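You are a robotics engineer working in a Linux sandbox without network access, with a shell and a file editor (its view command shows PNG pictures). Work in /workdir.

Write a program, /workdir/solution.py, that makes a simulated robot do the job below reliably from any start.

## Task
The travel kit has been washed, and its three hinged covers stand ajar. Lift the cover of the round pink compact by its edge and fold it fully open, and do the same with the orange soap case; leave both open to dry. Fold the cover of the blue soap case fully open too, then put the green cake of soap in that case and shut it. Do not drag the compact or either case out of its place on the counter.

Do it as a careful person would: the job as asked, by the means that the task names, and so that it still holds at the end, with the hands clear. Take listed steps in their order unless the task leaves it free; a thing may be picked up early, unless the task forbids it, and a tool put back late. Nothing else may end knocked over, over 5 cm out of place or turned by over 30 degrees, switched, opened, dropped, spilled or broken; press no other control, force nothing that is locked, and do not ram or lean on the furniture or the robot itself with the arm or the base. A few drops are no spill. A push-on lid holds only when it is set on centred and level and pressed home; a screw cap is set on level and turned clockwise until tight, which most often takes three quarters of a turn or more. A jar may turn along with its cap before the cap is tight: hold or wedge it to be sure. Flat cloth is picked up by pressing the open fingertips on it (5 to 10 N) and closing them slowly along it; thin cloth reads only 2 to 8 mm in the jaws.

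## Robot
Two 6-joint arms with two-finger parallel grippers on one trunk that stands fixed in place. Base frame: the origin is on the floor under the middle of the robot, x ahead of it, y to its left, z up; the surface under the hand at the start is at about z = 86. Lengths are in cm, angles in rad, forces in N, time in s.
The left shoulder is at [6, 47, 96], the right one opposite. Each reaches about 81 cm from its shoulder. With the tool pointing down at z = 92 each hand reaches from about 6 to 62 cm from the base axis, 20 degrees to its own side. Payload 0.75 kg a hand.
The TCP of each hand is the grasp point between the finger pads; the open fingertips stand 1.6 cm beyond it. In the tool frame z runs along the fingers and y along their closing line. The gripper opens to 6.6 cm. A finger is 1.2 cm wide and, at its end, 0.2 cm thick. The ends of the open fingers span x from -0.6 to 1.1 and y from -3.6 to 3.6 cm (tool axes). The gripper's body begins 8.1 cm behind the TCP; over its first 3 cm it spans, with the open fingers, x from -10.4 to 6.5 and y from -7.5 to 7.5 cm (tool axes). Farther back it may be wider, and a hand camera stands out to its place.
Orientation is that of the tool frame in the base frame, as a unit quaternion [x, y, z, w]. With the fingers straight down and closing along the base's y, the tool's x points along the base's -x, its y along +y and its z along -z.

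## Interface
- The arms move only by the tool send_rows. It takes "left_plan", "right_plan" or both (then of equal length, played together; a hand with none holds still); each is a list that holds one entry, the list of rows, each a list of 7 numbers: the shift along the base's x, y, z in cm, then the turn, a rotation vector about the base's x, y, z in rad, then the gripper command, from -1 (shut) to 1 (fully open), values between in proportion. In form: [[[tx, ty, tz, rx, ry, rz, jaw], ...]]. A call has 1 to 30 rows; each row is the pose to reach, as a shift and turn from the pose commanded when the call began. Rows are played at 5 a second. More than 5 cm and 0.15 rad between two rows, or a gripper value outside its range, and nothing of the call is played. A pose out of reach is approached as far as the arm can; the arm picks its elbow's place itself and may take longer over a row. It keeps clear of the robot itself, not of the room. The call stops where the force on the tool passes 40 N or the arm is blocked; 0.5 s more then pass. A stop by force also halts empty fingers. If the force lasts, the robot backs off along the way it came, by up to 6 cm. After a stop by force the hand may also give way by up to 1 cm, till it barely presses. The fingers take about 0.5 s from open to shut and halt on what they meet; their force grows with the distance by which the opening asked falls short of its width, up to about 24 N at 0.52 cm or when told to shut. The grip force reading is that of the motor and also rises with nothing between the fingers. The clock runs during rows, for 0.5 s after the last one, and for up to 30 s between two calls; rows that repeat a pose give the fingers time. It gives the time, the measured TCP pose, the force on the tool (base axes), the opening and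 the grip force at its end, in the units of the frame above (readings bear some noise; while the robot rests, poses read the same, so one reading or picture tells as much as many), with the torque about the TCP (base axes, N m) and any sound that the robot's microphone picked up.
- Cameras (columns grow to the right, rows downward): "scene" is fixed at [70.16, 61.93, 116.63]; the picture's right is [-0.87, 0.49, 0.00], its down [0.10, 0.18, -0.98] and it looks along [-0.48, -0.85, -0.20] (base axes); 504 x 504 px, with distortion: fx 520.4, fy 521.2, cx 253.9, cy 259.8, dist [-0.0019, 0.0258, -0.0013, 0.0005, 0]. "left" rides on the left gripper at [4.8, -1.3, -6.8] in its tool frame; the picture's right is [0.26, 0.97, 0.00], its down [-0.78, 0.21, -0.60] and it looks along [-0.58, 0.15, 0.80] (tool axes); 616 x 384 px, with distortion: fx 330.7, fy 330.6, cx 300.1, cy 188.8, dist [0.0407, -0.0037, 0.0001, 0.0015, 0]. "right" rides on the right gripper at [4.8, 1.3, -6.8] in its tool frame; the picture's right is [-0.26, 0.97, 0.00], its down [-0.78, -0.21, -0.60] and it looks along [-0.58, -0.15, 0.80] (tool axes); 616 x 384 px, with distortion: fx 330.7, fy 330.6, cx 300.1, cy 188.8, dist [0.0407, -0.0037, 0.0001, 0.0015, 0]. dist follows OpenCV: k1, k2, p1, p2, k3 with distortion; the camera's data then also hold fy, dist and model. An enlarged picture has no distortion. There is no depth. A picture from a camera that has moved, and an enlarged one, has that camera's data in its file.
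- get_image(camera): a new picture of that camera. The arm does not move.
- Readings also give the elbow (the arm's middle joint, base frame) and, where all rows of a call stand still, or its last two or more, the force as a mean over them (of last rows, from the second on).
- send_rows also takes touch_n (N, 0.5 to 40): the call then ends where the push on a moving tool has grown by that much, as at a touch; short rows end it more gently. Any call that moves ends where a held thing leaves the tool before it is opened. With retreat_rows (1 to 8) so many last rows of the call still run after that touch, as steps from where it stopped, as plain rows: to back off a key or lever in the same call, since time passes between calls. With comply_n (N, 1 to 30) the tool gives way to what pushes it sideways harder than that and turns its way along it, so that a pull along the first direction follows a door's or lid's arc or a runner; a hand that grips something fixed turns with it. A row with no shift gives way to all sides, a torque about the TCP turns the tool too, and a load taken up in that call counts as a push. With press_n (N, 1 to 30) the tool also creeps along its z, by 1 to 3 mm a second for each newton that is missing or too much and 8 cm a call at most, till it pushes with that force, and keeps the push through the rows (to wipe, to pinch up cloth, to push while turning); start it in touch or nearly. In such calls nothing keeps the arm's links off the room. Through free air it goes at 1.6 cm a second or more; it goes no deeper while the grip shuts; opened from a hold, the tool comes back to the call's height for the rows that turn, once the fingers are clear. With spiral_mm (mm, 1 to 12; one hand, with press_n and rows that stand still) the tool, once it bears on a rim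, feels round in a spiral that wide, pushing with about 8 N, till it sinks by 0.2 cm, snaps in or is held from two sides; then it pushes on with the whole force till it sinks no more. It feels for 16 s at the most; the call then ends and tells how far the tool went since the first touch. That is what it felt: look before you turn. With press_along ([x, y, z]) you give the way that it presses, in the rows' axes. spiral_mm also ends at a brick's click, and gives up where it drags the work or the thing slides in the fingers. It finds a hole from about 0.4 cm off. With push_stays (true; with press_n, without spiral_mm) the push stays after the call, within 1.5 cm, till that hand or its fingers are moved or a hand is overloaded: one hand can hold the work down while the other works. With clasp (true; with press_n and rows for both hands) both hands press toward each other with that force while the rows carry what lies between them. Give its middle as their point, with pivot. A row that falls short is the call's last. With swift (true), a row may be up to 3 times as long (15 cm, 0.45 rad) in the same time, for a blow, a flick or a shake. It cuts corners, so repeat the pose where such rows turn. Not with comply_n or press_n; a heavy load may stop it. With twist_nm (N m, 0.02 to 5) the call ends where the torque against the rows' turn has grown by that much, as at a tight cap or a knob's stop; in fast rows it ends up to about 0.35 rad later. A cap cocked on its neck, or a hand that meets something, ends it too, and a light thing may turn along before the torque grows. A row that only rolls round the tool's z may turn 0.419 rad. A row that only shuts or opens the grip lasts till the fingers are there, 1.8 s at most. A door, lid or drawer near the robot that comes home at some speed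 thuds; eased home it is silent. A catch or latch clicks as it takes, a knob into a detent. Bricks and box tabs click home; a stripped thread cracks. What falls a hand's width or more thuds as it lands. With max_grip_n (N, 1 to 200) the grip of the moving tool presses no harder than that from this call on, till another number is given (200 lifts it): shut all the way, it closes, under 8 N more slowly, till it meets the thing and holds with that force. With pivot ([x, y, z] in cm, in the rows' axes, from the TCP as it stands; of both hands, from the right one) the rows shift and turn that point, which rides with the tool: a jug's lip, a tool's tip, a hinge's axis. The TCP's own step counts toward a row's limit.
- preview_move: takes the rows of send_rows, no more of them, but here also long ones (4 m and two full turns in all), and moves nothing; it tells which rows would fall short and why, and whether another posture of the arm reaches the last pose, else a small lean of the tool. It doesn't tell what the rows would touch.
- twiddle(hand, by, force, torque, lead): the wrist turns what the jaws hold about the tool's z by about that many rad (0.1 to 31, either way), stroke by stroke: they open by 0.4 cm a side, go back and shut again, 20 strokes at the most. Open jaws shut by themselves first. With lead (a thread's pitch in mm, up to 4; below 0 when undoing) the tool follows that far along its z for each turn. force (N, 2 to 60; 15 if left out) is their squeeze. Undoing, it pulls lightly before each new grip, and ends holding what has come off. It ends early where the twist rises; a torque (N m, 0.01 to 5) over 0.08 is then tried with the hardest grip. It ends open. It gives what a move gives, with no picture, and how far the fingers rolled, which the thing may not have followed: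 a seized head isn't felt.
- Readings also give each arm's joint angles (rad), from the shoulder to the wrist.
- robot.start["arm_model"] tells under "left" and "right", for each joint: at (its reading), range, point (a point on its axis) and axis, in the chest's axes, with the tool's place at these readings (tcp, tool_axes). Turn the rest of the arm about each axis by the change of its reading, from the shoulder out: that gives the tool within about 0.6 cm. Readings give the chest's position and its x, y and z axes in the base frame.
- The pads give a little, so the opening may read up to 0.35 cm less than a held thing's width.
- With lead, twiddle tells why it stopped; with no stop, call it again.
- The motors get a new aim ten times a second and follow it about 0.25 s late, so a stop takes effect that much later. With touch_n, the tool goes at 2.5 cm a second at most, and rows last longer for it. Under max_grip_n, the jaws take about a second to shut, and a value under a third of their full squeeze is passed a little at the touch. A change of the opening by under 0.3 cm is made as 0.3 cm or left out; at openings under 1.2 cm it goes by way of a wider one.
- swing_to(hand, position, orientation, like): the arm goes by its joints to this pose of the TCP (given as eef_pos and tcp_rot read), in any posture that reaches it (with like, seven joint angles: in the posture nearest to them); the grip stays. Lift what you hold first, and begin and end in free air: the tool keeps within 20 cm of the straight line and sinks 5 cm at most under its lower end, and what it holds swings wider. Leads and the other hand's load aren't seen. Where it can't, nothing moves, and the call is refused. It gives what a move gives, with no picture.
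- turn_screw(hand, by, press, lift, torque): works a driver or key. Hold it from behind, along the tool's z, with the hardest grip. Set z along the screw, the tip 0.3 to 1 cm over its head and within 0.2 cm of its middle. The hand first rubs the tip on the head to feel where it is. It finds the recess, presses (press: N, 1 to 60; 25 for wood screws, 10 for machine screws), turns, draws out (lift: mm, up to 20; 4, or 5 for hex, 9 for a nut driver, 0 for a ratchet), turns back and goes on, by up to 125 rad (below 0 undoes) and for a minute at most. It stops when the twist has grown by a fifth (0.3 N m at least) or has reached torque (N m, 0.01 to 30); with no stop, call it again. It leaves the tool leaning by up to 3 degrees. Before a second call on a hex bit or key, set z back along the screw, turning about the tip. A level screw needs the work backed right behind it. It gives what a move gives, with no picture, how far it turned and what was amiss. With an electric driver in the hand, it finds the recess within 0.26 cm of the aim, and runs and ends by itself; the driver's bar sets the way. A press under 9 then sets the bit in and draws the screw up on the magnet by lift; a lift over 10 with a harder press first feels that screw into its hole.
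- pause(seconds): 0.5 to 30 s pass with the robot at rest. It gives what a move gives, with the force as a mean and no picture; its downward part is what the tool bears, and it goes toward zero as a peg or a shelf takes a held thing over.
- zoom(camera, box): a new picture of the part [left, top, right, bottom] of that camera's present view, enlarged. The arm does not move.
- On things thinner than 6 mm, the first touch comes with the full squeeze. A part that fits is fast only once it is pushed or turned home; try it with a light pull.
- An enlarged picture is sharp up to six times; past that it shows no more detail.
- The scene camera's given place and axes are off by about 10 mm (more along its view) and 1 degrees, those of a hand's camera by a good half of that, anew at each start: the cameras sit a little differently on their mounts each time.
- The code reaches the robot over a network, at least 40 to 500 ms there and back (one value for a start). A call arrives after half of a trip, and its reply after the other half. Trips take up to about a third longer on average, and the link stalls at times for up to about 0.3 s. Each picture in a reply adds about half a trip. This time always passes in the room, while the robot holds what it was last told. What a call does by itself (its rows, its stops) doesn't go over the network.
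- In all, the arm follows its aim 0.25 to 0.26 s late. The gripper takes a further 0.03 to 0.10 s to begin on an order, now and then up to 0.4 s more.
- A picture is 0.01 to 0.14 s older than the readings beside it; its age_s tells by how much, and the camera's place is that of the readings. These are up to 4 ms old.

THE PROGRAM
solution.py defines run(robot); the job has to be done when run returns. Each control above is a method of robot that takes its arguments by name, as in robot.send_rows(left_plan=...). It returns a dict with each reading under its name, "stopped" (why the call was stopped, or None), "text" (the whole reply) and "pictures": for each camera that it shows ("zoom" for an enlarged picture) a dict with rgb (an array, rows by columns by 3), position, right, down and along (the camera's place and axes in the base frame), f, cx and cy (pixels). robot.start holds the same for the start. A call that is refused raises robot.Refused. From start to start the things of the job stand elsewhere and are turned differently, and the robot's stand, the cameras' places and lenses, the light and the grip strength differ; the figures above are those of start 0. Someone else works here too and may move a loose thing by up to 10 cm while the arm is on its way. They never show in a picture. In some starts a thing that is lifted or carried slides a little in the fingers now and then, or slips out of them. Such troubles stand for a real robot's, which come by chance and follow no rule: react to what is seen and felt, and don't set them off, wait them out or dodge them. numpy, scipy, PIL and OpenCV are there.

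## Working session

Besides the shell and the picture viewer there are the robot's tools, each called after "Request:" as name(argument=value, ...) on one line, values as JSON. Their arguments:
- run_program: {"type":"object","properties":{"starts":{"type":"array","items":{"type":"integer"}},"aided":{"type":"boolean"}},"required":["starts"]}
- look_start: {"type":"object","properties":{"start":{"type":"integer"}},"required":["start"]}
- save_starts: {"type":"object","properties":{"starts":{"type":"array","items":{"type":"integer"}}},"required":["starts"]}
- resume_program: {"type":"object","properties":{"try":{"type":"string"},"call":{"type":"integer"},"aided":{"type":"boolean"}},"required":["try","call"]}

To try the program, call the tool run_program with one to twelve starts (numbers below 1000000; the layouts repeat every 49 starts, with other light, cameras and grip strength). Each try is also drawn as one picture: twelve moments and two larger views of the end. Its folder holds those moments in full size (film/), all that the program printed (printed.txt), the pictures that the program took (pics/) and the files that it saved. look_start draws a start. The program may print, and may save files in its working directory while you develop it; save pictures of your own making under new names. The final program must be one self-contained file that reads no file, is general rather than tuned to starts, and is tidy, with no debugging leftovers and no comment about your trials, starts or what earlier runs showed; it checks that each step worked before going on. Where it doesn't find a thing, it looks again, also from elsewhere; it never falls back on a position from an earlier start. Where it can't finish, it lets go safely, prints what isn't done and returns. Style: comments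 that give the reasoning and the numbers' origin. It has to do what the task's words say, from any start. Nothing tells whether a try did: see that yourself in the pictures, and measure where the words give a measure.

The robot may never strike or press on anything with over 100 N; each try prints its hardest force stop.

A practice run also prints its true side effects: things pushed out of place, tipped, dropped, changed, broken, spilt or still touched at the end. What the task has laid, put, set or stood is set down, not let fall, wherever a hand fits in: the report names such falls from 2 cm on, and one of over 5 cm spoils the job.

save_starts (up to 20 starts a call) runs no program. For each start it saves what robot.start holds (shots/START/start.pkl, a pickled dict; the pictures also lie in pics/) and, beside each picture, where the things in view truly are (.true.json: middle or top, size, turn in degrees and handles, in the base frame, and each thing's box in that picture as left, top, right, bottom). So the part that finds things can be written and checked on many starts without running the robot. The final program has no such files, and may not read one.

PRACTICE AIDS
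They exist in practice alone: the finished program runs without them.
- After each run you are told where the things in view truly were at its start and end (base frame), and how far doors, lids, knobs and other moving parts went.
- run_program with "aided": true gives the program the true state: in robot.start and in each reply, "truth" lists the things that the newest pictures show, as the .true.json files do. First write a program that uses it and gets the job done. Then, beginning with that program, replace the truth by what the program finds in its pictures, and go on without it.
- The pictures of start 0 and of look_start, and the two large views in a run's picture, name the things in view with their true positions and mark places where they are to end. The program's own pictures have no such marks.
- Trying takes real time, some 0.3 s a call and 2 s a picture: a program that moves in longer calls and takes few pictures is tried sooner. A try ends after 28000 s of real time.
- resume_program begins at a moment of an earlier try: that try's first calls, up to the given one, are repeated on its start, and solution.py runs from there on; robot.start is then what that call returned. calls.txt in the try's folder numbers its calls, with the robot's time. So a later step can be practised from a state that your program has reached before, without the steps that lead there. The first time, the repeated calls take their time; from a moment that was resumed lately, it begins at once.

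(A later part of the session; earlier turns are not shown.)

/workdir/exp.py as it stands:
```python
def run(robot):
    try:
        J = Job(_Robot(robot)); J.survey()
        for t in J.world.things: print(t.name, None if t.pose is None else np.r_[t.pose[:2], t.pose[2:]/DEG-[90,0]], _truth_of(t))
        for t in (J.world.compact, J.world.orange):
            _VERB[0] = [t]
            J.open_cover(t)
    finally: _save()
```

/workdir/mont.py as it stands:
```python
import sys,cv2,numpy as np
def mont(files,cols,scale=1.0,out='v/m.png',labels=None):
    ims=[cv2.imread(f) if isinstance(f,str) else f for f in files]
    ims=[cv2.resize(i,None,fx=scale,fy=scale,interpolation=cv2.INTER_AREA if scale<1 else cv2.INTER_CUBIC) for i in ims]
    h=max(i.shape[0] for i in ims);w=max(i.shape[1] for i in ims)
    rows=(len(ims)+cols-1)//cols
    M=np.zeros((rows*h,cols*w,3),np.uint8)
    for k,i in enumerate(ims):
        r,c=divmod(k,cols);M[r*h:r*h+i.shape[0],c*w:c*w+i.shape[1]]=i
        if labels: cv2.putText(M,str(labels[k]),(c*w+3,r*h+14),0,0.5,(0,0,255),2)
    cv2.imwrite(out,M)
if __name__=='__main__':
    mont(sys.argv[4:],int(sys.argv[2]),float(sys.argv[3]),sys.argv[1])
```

View /workdir/runs/010_start0/film.png

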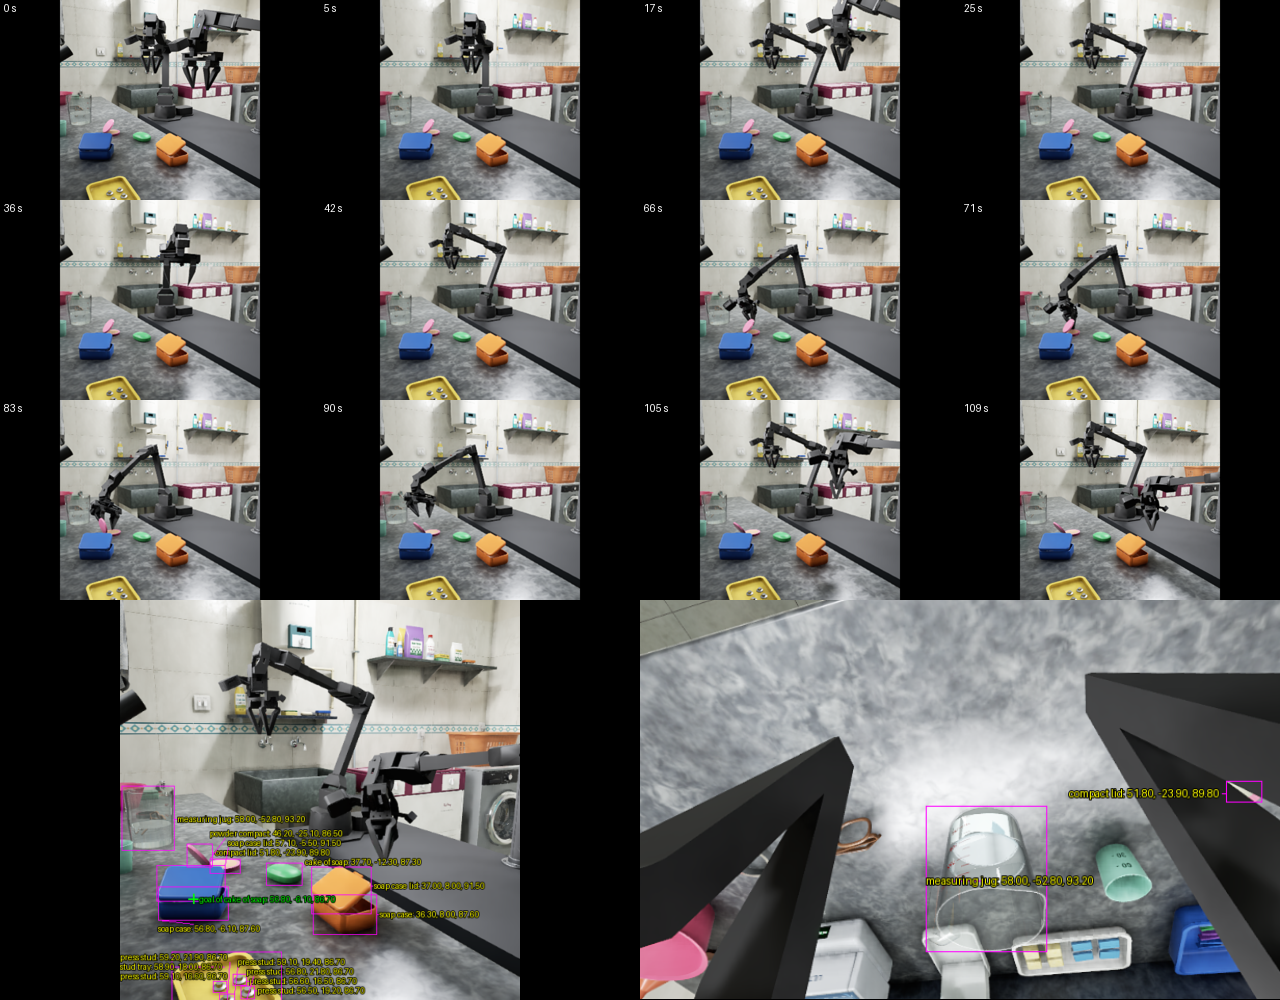

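```bash
cd /workdir && ls runs/010_start0/film; python3 - <<'EOF'
import pickle,numpy as np,json,glob
L=pickle.load(open('layouts.pkl','rb'));seen={}
for s,o in L.items():
    c=np.array(o['compact'][:2])
    for n,ce,sz,yaw in o['other']:
        seen.setdefault((n,tuple(np.round(np.array(ce[:2])-c).astype(int).tolist())),[sz,yaw,ce[2],0])[3]+=1
for k,v in sorted(seen.items()): print(k,v)
B=np.array([np.array(o['blue'][:2])-o['compact'][:2] for o in L.values()]);S=np.array([np.array(o['soap'][:2])-o['compact'][:2] for o in L.values()])
print('blue rel',B.min(0),B.max(0),'soap rel',S.min(0),S.max(0))
print('cup-blue',np.sort(np.linalg.norm(B-[19.9,-9],axis=1))[:6],'jug',np.sort(np.linalg.norm(B-[9.9,-25],axis=1))[:4])
EOF
python3 mont.py v/m.png 3 1 runs/010_start0/pics/*.png
```

```text
00_0s.png
01_5s.png
02_17s.png
03_25s.png
04_36s.png
05_42s.png
06_66s.png
07_71s.png
08_83s.png
09_90s.png
10_105s.png
11_109s.png
('bobbin', (14, 51)) [[2.2, 2.1, 1.2], 0.0, 86.6, 1]
('bobbin', (14, 52)) [[2.2, 2.1, 1.2], 0.0, 86.6, 1]
('bobbin', (14, 64)) [[2.2, 2.1, 1.2], 0.0, 86.6, 1]
('cleaner start button', (15, -70)) [None, None, 88.6, 2]
('cleaner start button', (16, -70)) [None, None, 88.6, 1]
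('cleaner start button', (18, -70)) [None, None, 88.6, 1]
('cleaner start button', (19, -70)) [None, None, 88.6, 1]
('dosing cup', (20, -9)) [[5.8, 5.7, 6.0], 0.0, 89.0, 15]
('folded glasses', (7, -47)) [[13.8, 5.0, 4.1], -85.0, 88.1, 16]
('leather tab', (7, 86)) [[13.0, 3.6, 0.4], -86.0, 86.2, 1]
('leather tab', (14, 87)) [[13.0, 3.6, 0.4], -86.0, 86.2, 1]
('measuring jug', (10, -25)) [[17.3, 12.0, 14.5], -60.0, 93.2, 19]
('platform top drawer', (10, -5)) [None, None, 70.6, 1]
('press lever', (15, 34)) [None, None, 114.3, 1]
('press lever', (16, 34)) [None, None, 114.3, 2]
('press lever', (17, 34)) [None, None, 114.3, 2]
('press lever', (20, 34)) [None, None, 114.3, 1]
('press lever', (23, 24)) [None, None, 114.3, 1]
('press lever', (23, 28)) [None, None, 114.3, 1]
('press lever', (23, 30)) [None, None, 114.3, 1]
('press lever', (23, 31)) [None, None, 114.3, 1]
('silver bangle', (8, -63)) [[6.8, 6.8, 1.2], 0.0, 86.6, 16]
('soaking bowl', (4, -85)) [[21.6, 21.1, 8.1], -90.0, 90.0, 1]
('soaking bowl', (5, -85)) [[21.6, 21.1, 8.1], -90.0, 90.0, 1]
('soaking bowl', (7, -85)) [[21.6, 21.1, 8.1], -90.0, 90.0, 1]
('soaking bowl', (8, -85)) [[21.6, 21.1, 8.1], -90.0, 90.0, 1]
('sponge', (-5, -100)) [None, None, 87.6, 1]
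('stud tray', (1, 43)) [[12.0, 9.0, 1.4], -90.0, 86.7, 2]
('stud tray', (2, 43)) [[12.0, 9.0, 1.4], -90.0, 86.7, 3]
('stud tray', (3, 43)) [[12.0, 9.0, 1.4], -90.0, 86.7, 2]
('stud tray', (4, 43)) [[12.0, 9.0, 1.4], -90.0, 86.7, 1]
('stud tray', (5, 43)) [[12.0, 9.0, 1.4], -90.0, 86.7, 3]
('stud tray', (6, 43)) [[12.0, 9.0, 1.4], -90.0, 86.7, 1]
('stud tray', (9, 32)) [[12.0, 9.0, 1.4], -90.0, 86.7, 3]
('stud tray', (9, 33)) [[12.0, 9.0, 1.4], -90.0, 86.7, 5]
('stud tray', (9, 34)) [[12.0, 9.0, 1.4], -90.0, 86.7, 2]
('stud tray', (9, 36)) [[12.0, 9.0, 1.4], -90.0, 86.7, 3]
('stud tray', (9, 37)) [[12.0, 9.0, 1.4], -90.0, 86.7, 4]
('stud tray', (9, 38)) [[12.0, 9.0, 1.4], -90.0, 86.7, 1]
('stud tray', (9, 40)) [[12.0, 9.0, 1.4], -90.0, 86.7, 2]
('stud tray', (9, 47)) [[12.0, 9.0, 1.4], -90.0, 86.7, 2]
('stud tray', (12, 43)) [[12.0, 9.0, 1.4], -90.0, 86.7, 1]
('stud tray', (13, 43)) [[12.0, 9.0, 1.4], -90.0, 86.7, 2]
('stud tray', (16, 43)) [[12.0, 9.0, 1.4], -90.0, 86.7, 2]
('stud tray', (18, 43)) [[12.0, 9.0, 1.4], -90.0, 86.7, 3]
('stud tray', (20, 43)) [[12.0, 9.0, 1.4], -90.0, 86.7, 3]
('stud tray', (21, 43)) [[12.0, 9.0, 1.4], -90.0, 86.7, 2]
('tailor chalk', (-2, 56)) [[3.7, 3.5, 0.7], 20.0, 86.3, 2]
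('tailor chalk', (-1, 56)) [[3.7, 3.5, 0.7], 20.0, 86.3, 1]
('tailor chalk', (5, 45)) [[3.7, 3.5, 0.7], 20.0, 86.3, 3]
('tailor chalk', (5, 46)) [[3.7, 3.5, 0.7], 20.0, 86.3, 4]
('tailor chalk', (5, 47)) [[3.7, 3.5, 0.7], 20.0, 86.3, 2]
('tailor chalk', (5, 49)) [[3.7, 3.5, 0.7], 20.0, 86.3, 3]
('tailor chalk', (5, 50)) [[3.7, 3.5, 0.7], 20.0, 86.3, 2]
('tailor chalk', (5, 51)) [[3.7, 3.5, 0.7], 20.0, 86.3, 1]
('tailor chalk', (5, 52)) [[3.7, 3.5, 0.7], 20.0, 86.3, 1]
('tailor chalk', (5, 53)) [[3.7, 3.5, 0.7], 20.0, 86.3, 1]
('tailor chalk', (5, 60)) [[3.7, 3.5, 0.7], 20.0, 86.3, 1]
('tailor chalk', (5, 62)) [[3.7, 3.5, 0.7], 20.0, 86.3, 1]
('tailor chalk', (9, 56)) [[3.7, 3.5, 0.7], 20.0, 86.3, 2]
('tailor chalk', (12, 56)) [[3.7, 3.5, 0.7], 20.0, 86.3, 1]
('tailor chalk', (14, 56)) [[3.7, 3.5, 0.7], 20.0, 86.3, 1]
('tank lid', (27, -63)) [None, None, 98.1, 1]
('thimble', (4, 76)) [[1.9, 1.9, 2.2], 0.0, 87.1, 1]
('thread spool', (2, 64)) [[3.0, 3.0, 5.2], 0.0, 88.6, 1]
('thread spool', (6, 53)) [[3.0, 3.0, 5.2], 0.0, 88.6, 1]
('thread spool', (6, 54)) [[3.0, 3.0, 5.2], 0.0, 88.6, 1]
('thread spool', (6, 57)) [[3.0, 3.0, 5.2], 0.0, 88.6, 1]
('thread spool', (6, 61)) [[3.0, 3.0, 5.2], 0.0, 88.6, 1]
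('thread spool', (6, 70)) [[3.0, 3.0, 5.2], 0.0, 88.6, 1]
('thread spool', (14, 71)) [[3.0, 3.0, 5.2], 0.0, 88.6, 1]
('ultrasonic cleaner', (26, -63)) [[22.0, 16.0, 11.5], -90.0, 91.7, 1]
blue rel [-7.4 10.7] [11.8 28.2] soap rel [-22.8   1.6] [-1.5 18.6]
cup-blue [23.16916054 23.8729973  24.78245347 25.05873101 25.14060461 25.19087136] jug [36.15217836 36.47903507 36.9        37.71538148]
```

View /workdir/v/m.png

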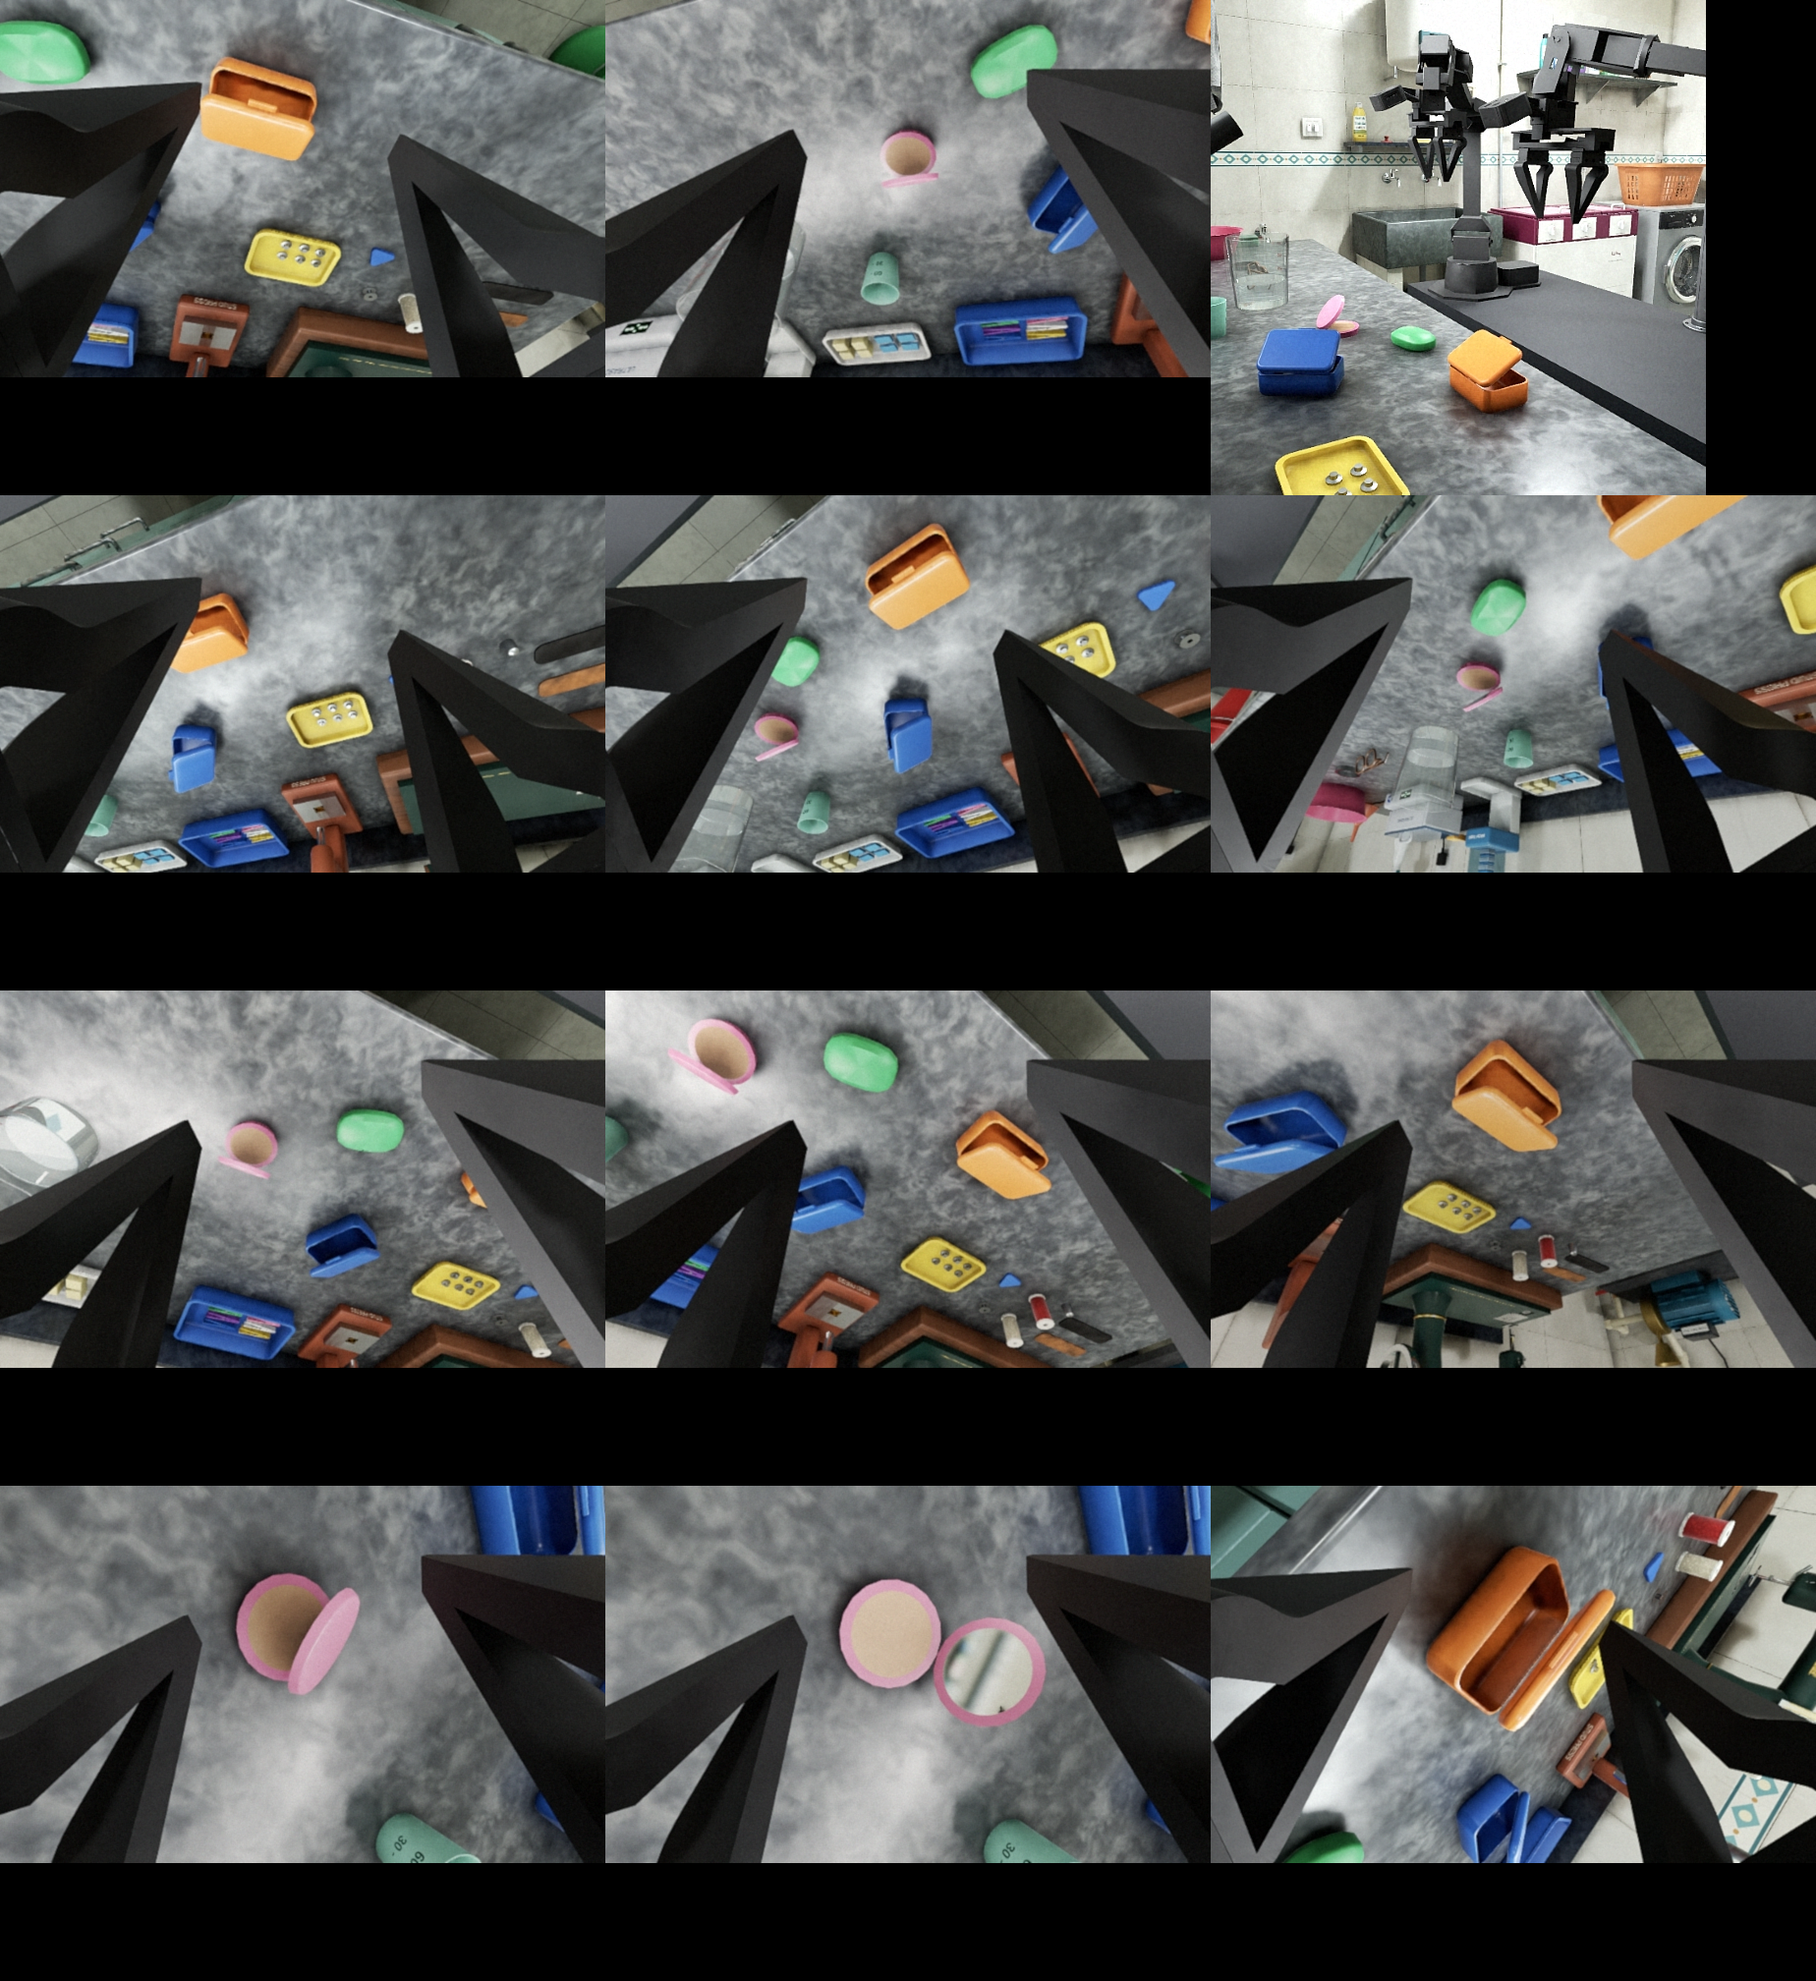

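```bash
cd /workdir && ls && wc -l src/*.py && cat build.sh && cat src/10_base.py src/20_things.py
```

```text
ba.py
ba2.py
build.sh
calib_fing.py
calib_shape.py
col.py
dev.py
exp.py
fing.pkl
fing.py
geo.py
kin.py
lay.py
layouts.pkl
lib0.py
meas.pkl
mont.py
pics
plot.py
reach.py
runs
search.py
shape.pkl
shots
solution.py
src
start0
summ.py
tfind.py
tfind2.py
tplan.py
v
vis0.py
  130 src/10_base.py
  114 src/20_things.py
  243 src/30_vision.py
  147 src/40_world.py
  163 src/50_arm.py
   87 src/60_open.py
   60 src/70_job.py
  944 total
#!/bin/bash
# ./build.sh exp : core + hooks + exp.py ; ./build.sh dev : core + hooks ; ./build.sh : final
cd /workdir
case "$1" in
exp) cat src/*.py dev.py exp.py > solution.py;;
dev) cat src/*.py dev.py devrun.py > solution.py;;
*) cat src/*.py > solution.py;;
esac
python3 -m py_compile solution.py && rm -rf __pycache__
import cv2
import numpy as np
from scipy.ndimage import map_coordinates
from scipy.spatial.transform import Rotation

DEG = np.pi / 180
UP = np.array([0.0, 0.0, 1.0])
COUNTER = 86.0  # height of the counter, from the robot's description
SIDES = {"left": -1, "right": 1}


class GiveUp(Exception):
    """A step cannot be done."""


def turn(vector):
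    return cv2.Rodrigues(np.asarray(vector, float))[0]


def turn_vector(matrix):
    return Rotation.from_matrix(matrix).as_rotvec()


def about_y(angle):
    c, s = np.cos(angle), np.sin(angle)
    return np.array([[c, 0, s], [0, 1, 0], [-s, 0, c]])


def about_z(angle):
    c, s = np.cos(angle), np.sin(angle)
    return np.array([[c, -s, 0], [s, c, 0], [0, 0, 1]])


def unit(vector):
    return vector / np.linalg.norm(vector)


def axes(first, second):
    """A right-handed frame along `first`, its second axis as near to `second` as can be."""
    first = unit(first)
    second = unit(second - first * (second @ first))
    return np.c_[first, second, np.cross(first, second)]


def wrap(angle):
    return (angle + np.pi) % (2 * np.pi) - np.pi


# ---------------------------------------------------------------- arm and hand geometry
# Link lengths and joint ranges are those of robot.start["arm_model"]; the upper arm has a
# 6 cm crank at the elbow. Joints: waist, shoulder, elbow, forearm roll, wrist pitch, tool roll.

UPPER_ARM, FOREARM, WRIST_TO_TCP, CRANK = 30.594, 30.0, 19.97, np.arctan2(6, 30)
# The ranges are narrowed so that the arm is never quite stretched and the wrist never straight:
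# the robot's own solver then has one posture to choose from.
JOINT_LOW = np.array([-2.9, -1.7, CRANK + 0.22, -2.95, 0.22, -2.95])
JOINT_HIGH = np.array([2.9, 1.17, 2.95, 2.95, 2.12, 2.95])


def shoulder(side):
    return np.array([6.0, -47.0 * SIDES[side], 96.0])


def forward(side, q):
    """Place and axes of the TCP at these joint angles."""
    s = SIDES[side]
    waist = about_z(s * q[0])
    forearm = waist @ about_y(q[1] + q[2])
    tool = forearm @ about_z(s * q[3]) @ about_y(q[4]) @ about_z(s * q[5])
    elbow = shoulder(side) + UPPER_ARM * (waist @ about_y(q[1] + CRANK))[:, 2]
    return elbow + FOREARM * forearm[:, 2] + WRIST_TO_TCP * tool[:, 2], tool


def inverse(side, place, tool):
    """Joint angles for a TCP pose, elbow up. Out of reach, the elbow comes out below its range."""
    s = SIDES[side]
    wrist = place - WRIST_TO_TCP * tool[:, 2] - shoulder(side)
    heading = np.arctan2(wrist[1], wrist[0])
    cosine = (wrist @ wrist - UPPER_ARM ** 2 - FOREARM ** 2) / (2 * UPPER_ARM * FOREARM)
    bend = np.arccos(np.clip(cosine, -1, 1))
    lean = (np.arctan2(np.hypot(*wrist[:2]), wrist[2])
            - np.arctan2(FOREARM * np.sin(bend), UPPER_ARM + FOREARM * np.cos(bend)))
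    m = (about_z(heading) @ about_y(lean + bend)).T @ tool
    return np.array([s * heading, lean - CRANK, bend + CRANK, s * np.arctan2(m[1, 2], m[0, 2]),
                     np.arccos(np.clip(m[2, 2], -1, 1)), s * np.arctan2(m[2, 1], -m[2, 0])])


def joint_margin(q):
    """How far (rad) these postures stay inside the joint ranges; below 0 they are unusable."""
    return min(np.min(q - JOINT_LOW), np.min(JOINT_HIGH - q))


FULL_GAP, TIP = 6.6, 1.6  # widest opening; fingertips beyond the TCP


def finger_section(back):
    """A finger's cross-section `back` cm behind its tip, as measured in pictures of the hand:
    its two edges along the tool's x, and its inner and outer face beyond half the opening."""
    return (np.minimum(0.69 + 0.28 * back, 2.95), -np.minimum(0.3 + 0.36 * back, 2.8),
            0.02 + 0.095 * np.minimum(back, 4.6), np.minimum(0.15 + 0.47 * back, 2.65))


def finger_points(backs, across):
    high, low, inner, outer = finger_section(backs)
    return np.vstack([np.c_[low + (high - low) * share, face, TIP - backs]
                      for share in np.linspace(0, 1, across) for face in (inner, outer)])


def block_points(x0, x1, half_y, back0, back1):
    spans = ((x0, x1), (-half_y, half_y), (TIP - back1, TIP - back0))
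    grid = np.meshgrid(*[np.linspace(a, b, int((b - a) / 2) + 2) for a, b in spans])
    return np.stack(grid, -1).reshape(-1, 3)


FINGER = finger_points(np.r_[np.arange(0, 5, 0.35), 5.5:9.5:1.0], 3)
# Behind the fingers: their rail, the motor and wrist, and a camera housing to either side.
HAND_BODY = np.vstack([block_points(-2, 2, 7.5, 9.4, 12), block_points(-3.7, 3.2, 3.5, 12, 23),
                       block_points(2, 6.5, 2.8, 9.4, 11.8), block_points(-11, -3.7, 2.3, 11.2, 15)])


def both_fingers(points, gap):
    one = points + [0, gap / 2, 0]
    return [one, one * [1, -1, 1]]


def camera_mount(side):
    """The hand camera's nominal place and axes (right, down, along) in the tool frame."""
    s = SIDES[side]
    return (np.array([4.753, 1.263 * s, -6.82]),
            axes(np.array([-0.2561 * s, 0.9666, 0.0]), np.array([-0.7755, -0.2055 * s, -0.597])))


# ---------------------------------------------------------------- the things
# A thing's frame has its origin under its middle on the counter, x toward the hinge (across the
# soap) and y along the hinge (along the soap). Sizes are measured from outlines in pictures.

def ring(half_x, half_y, radius, z):
    """A rectangle with round corners at height z."""
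    angle = np.repeat(np.arange(4), 6) * np.pi / 2 + np.tile(np.linspace(0, np.pi / 2, 6), 4)
    corner = np.repeat([[1, 1], [-1, 1], [-1, -1], [1, -1]], 6, 0) * [half_x - radius, half_y - radius]
    return np.c_[corner + radius * np.c_[np.cos(angle), np.sin(angle)], np.full(24, z)]


def slab(half_x, half_y, radius, z0, z1, lower_edge=0.0, upper_edge=0.0):
    """Corner points of a rounded block; its lower and upper edges are rounded by the given radii."""
    rings = []
    for edge, z, inward in ((lower_edge, z0, 1), (upper_edge, z1, -1)):
        for angle in (0, np.pi / 4, np.pi / 2) if edge else (0,):
            inset = edge * (1 - np.sin(angle))
            rings.append(ring(half_x - inset, half_y - inset, max(radius - inset, 0.01),
                              z + inward * edge * (1 - np.cos(angle))))
    return np.vstack(rings)


def disc(radius, z0, z1):
    angle = np.arange(32) * np.pi / 16
    return np.vstack([np.c_[radius * np.cos(angle), radius * np.sin(angle), np.full(32, z)] for z in (z0, z1)])


def pillow():
    angle = np.arange(24) * np.pi / 12
    circle = np.c_[np.cos(angle), np.sin(angle)]
    outline = np.sign(circle) * np.abs(circle) ** (2 / 2.8) * [2.63, 4.0]
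    levels = ((0.63, 0.15), (1, 0.85), (1, 1.9), (0.68, 2.45), (0.2, 2.62))
    return np.vstack([np.c_[outline * scale, np.full(24, z)] for scale, z in levels])


def box_distance(points, middle, half):
    beyond = np.abs(points - middle) - half
    return np.linalg.norm(np.maximum(beyond, 0), axis=-1) + np.minimum(beyond.max(-1), 0)


def disc_distance(points, middle, radius, half):
    offset = points - middle
    return box_distance(np.c_[np.hypot(offset[:, 0], offset[:, 1]), offset[:, 2]], 0, (radius, half))


class Case:
    """A soap case: an open box of 6.8 x 10 x 3.2 with 0.2 walls, and a cover with a tab."""
    hinge, full_open = np.array([3.4, 0, 3.3]), 130 * DEG
    base = slab(3.4, 5, 1.23, 0.13, 3.12, lower_edge=0.48)
    cover = [slab(3.4, 5, 1.21, 0, 1.12, 0.52, 0.52) - [3.35, 0, 0], slab(0.5, 1.21, 0.1, 0.12, 0.4) - [6.85, 0, 0]]

    @staticmethod
    def base_distance(points):
        return np.maximum(box_distance(points, (0, 0, 1.6), (3.4, 5, 1.6)),
                          -box_distance(points, (0, 0, 5.3), (3.2, 4.8, 5)))

    @staticmethod
    def cover_distance(points):
        return np.minimum(box_distance(points, (-3.4, 0, 0.55), (3.4, 5, 0.55)),
                          box_distance(points, (-7.0, 0, 0.27), (0.45, 1.2, 0.2)))


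class Compact:
    """The compact: two discs of 7 cm across."""
    hinge, full_open = np.array([3.5, 0, 1.1]), 125 * DEG
    base = disc(3.5, 0.13, 1.0)
    cover = [disc(3.45, 0, 0.56) - [3.45, 0, 0]]

    @staticmethod
    def base_distance(points):
        return disc_distance(points, (0, 0, 0.5), 3.5, 0.5)

    @staticmethod
    def cover_distance(points):
        return disc_distance(points, (-3.5, 0, 0.3), 3.5, 0.3)


class Soap:
    """The cake of soap: a pillow of 5.2 x 8 x 2.6."""
    hinge, full_open = np.zeros(3), 0.0
    base, cover = pillow(), []

    @staticmethod
    def base_distance(points):
        return box_distance(points, (0, 0, 1.3), (1.8, 3.2, 0.5)) - 0.8


class Thing:
    """A thing of the job. Its pose is (x, y, heading of its frame, angle of its cover)."""

    def __init__(self, name, shape, hue, hue_width, saturation):
        self.name, self.shape = name, shape
        self.hue, self.hue_width, self.saturation = hue, hue_width, saturation
        self.pose = None

    def frame(self, pose=None):
        x, y, heading, _ = self.pose if pose is None else pose
        return np.array([x, y, COUNTER]), about_z(heading)

    def solids(self, angle):
        """The convex parts in the thing's frame, the base first."""
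        return [self.shape.base] + [part @ about_y(angle).T + self.shape.hinge for part in self.shape.cover]

    def distance(self, points, angle=None):
        """Signed distance of points in the base frame from the thing."""
        origin, heading = self.frame()
        local = (points - origin) @ heading
        distance = self.shape.base_distance(local)
        if self.shape.cover:
            in_cover = (local - self.shape.hinge) @ about_y(self.pose[3] if angle is None else angle)
            distance = np.minimum(distance, self.shape.cover_distance(in_cover))
        return distance
```

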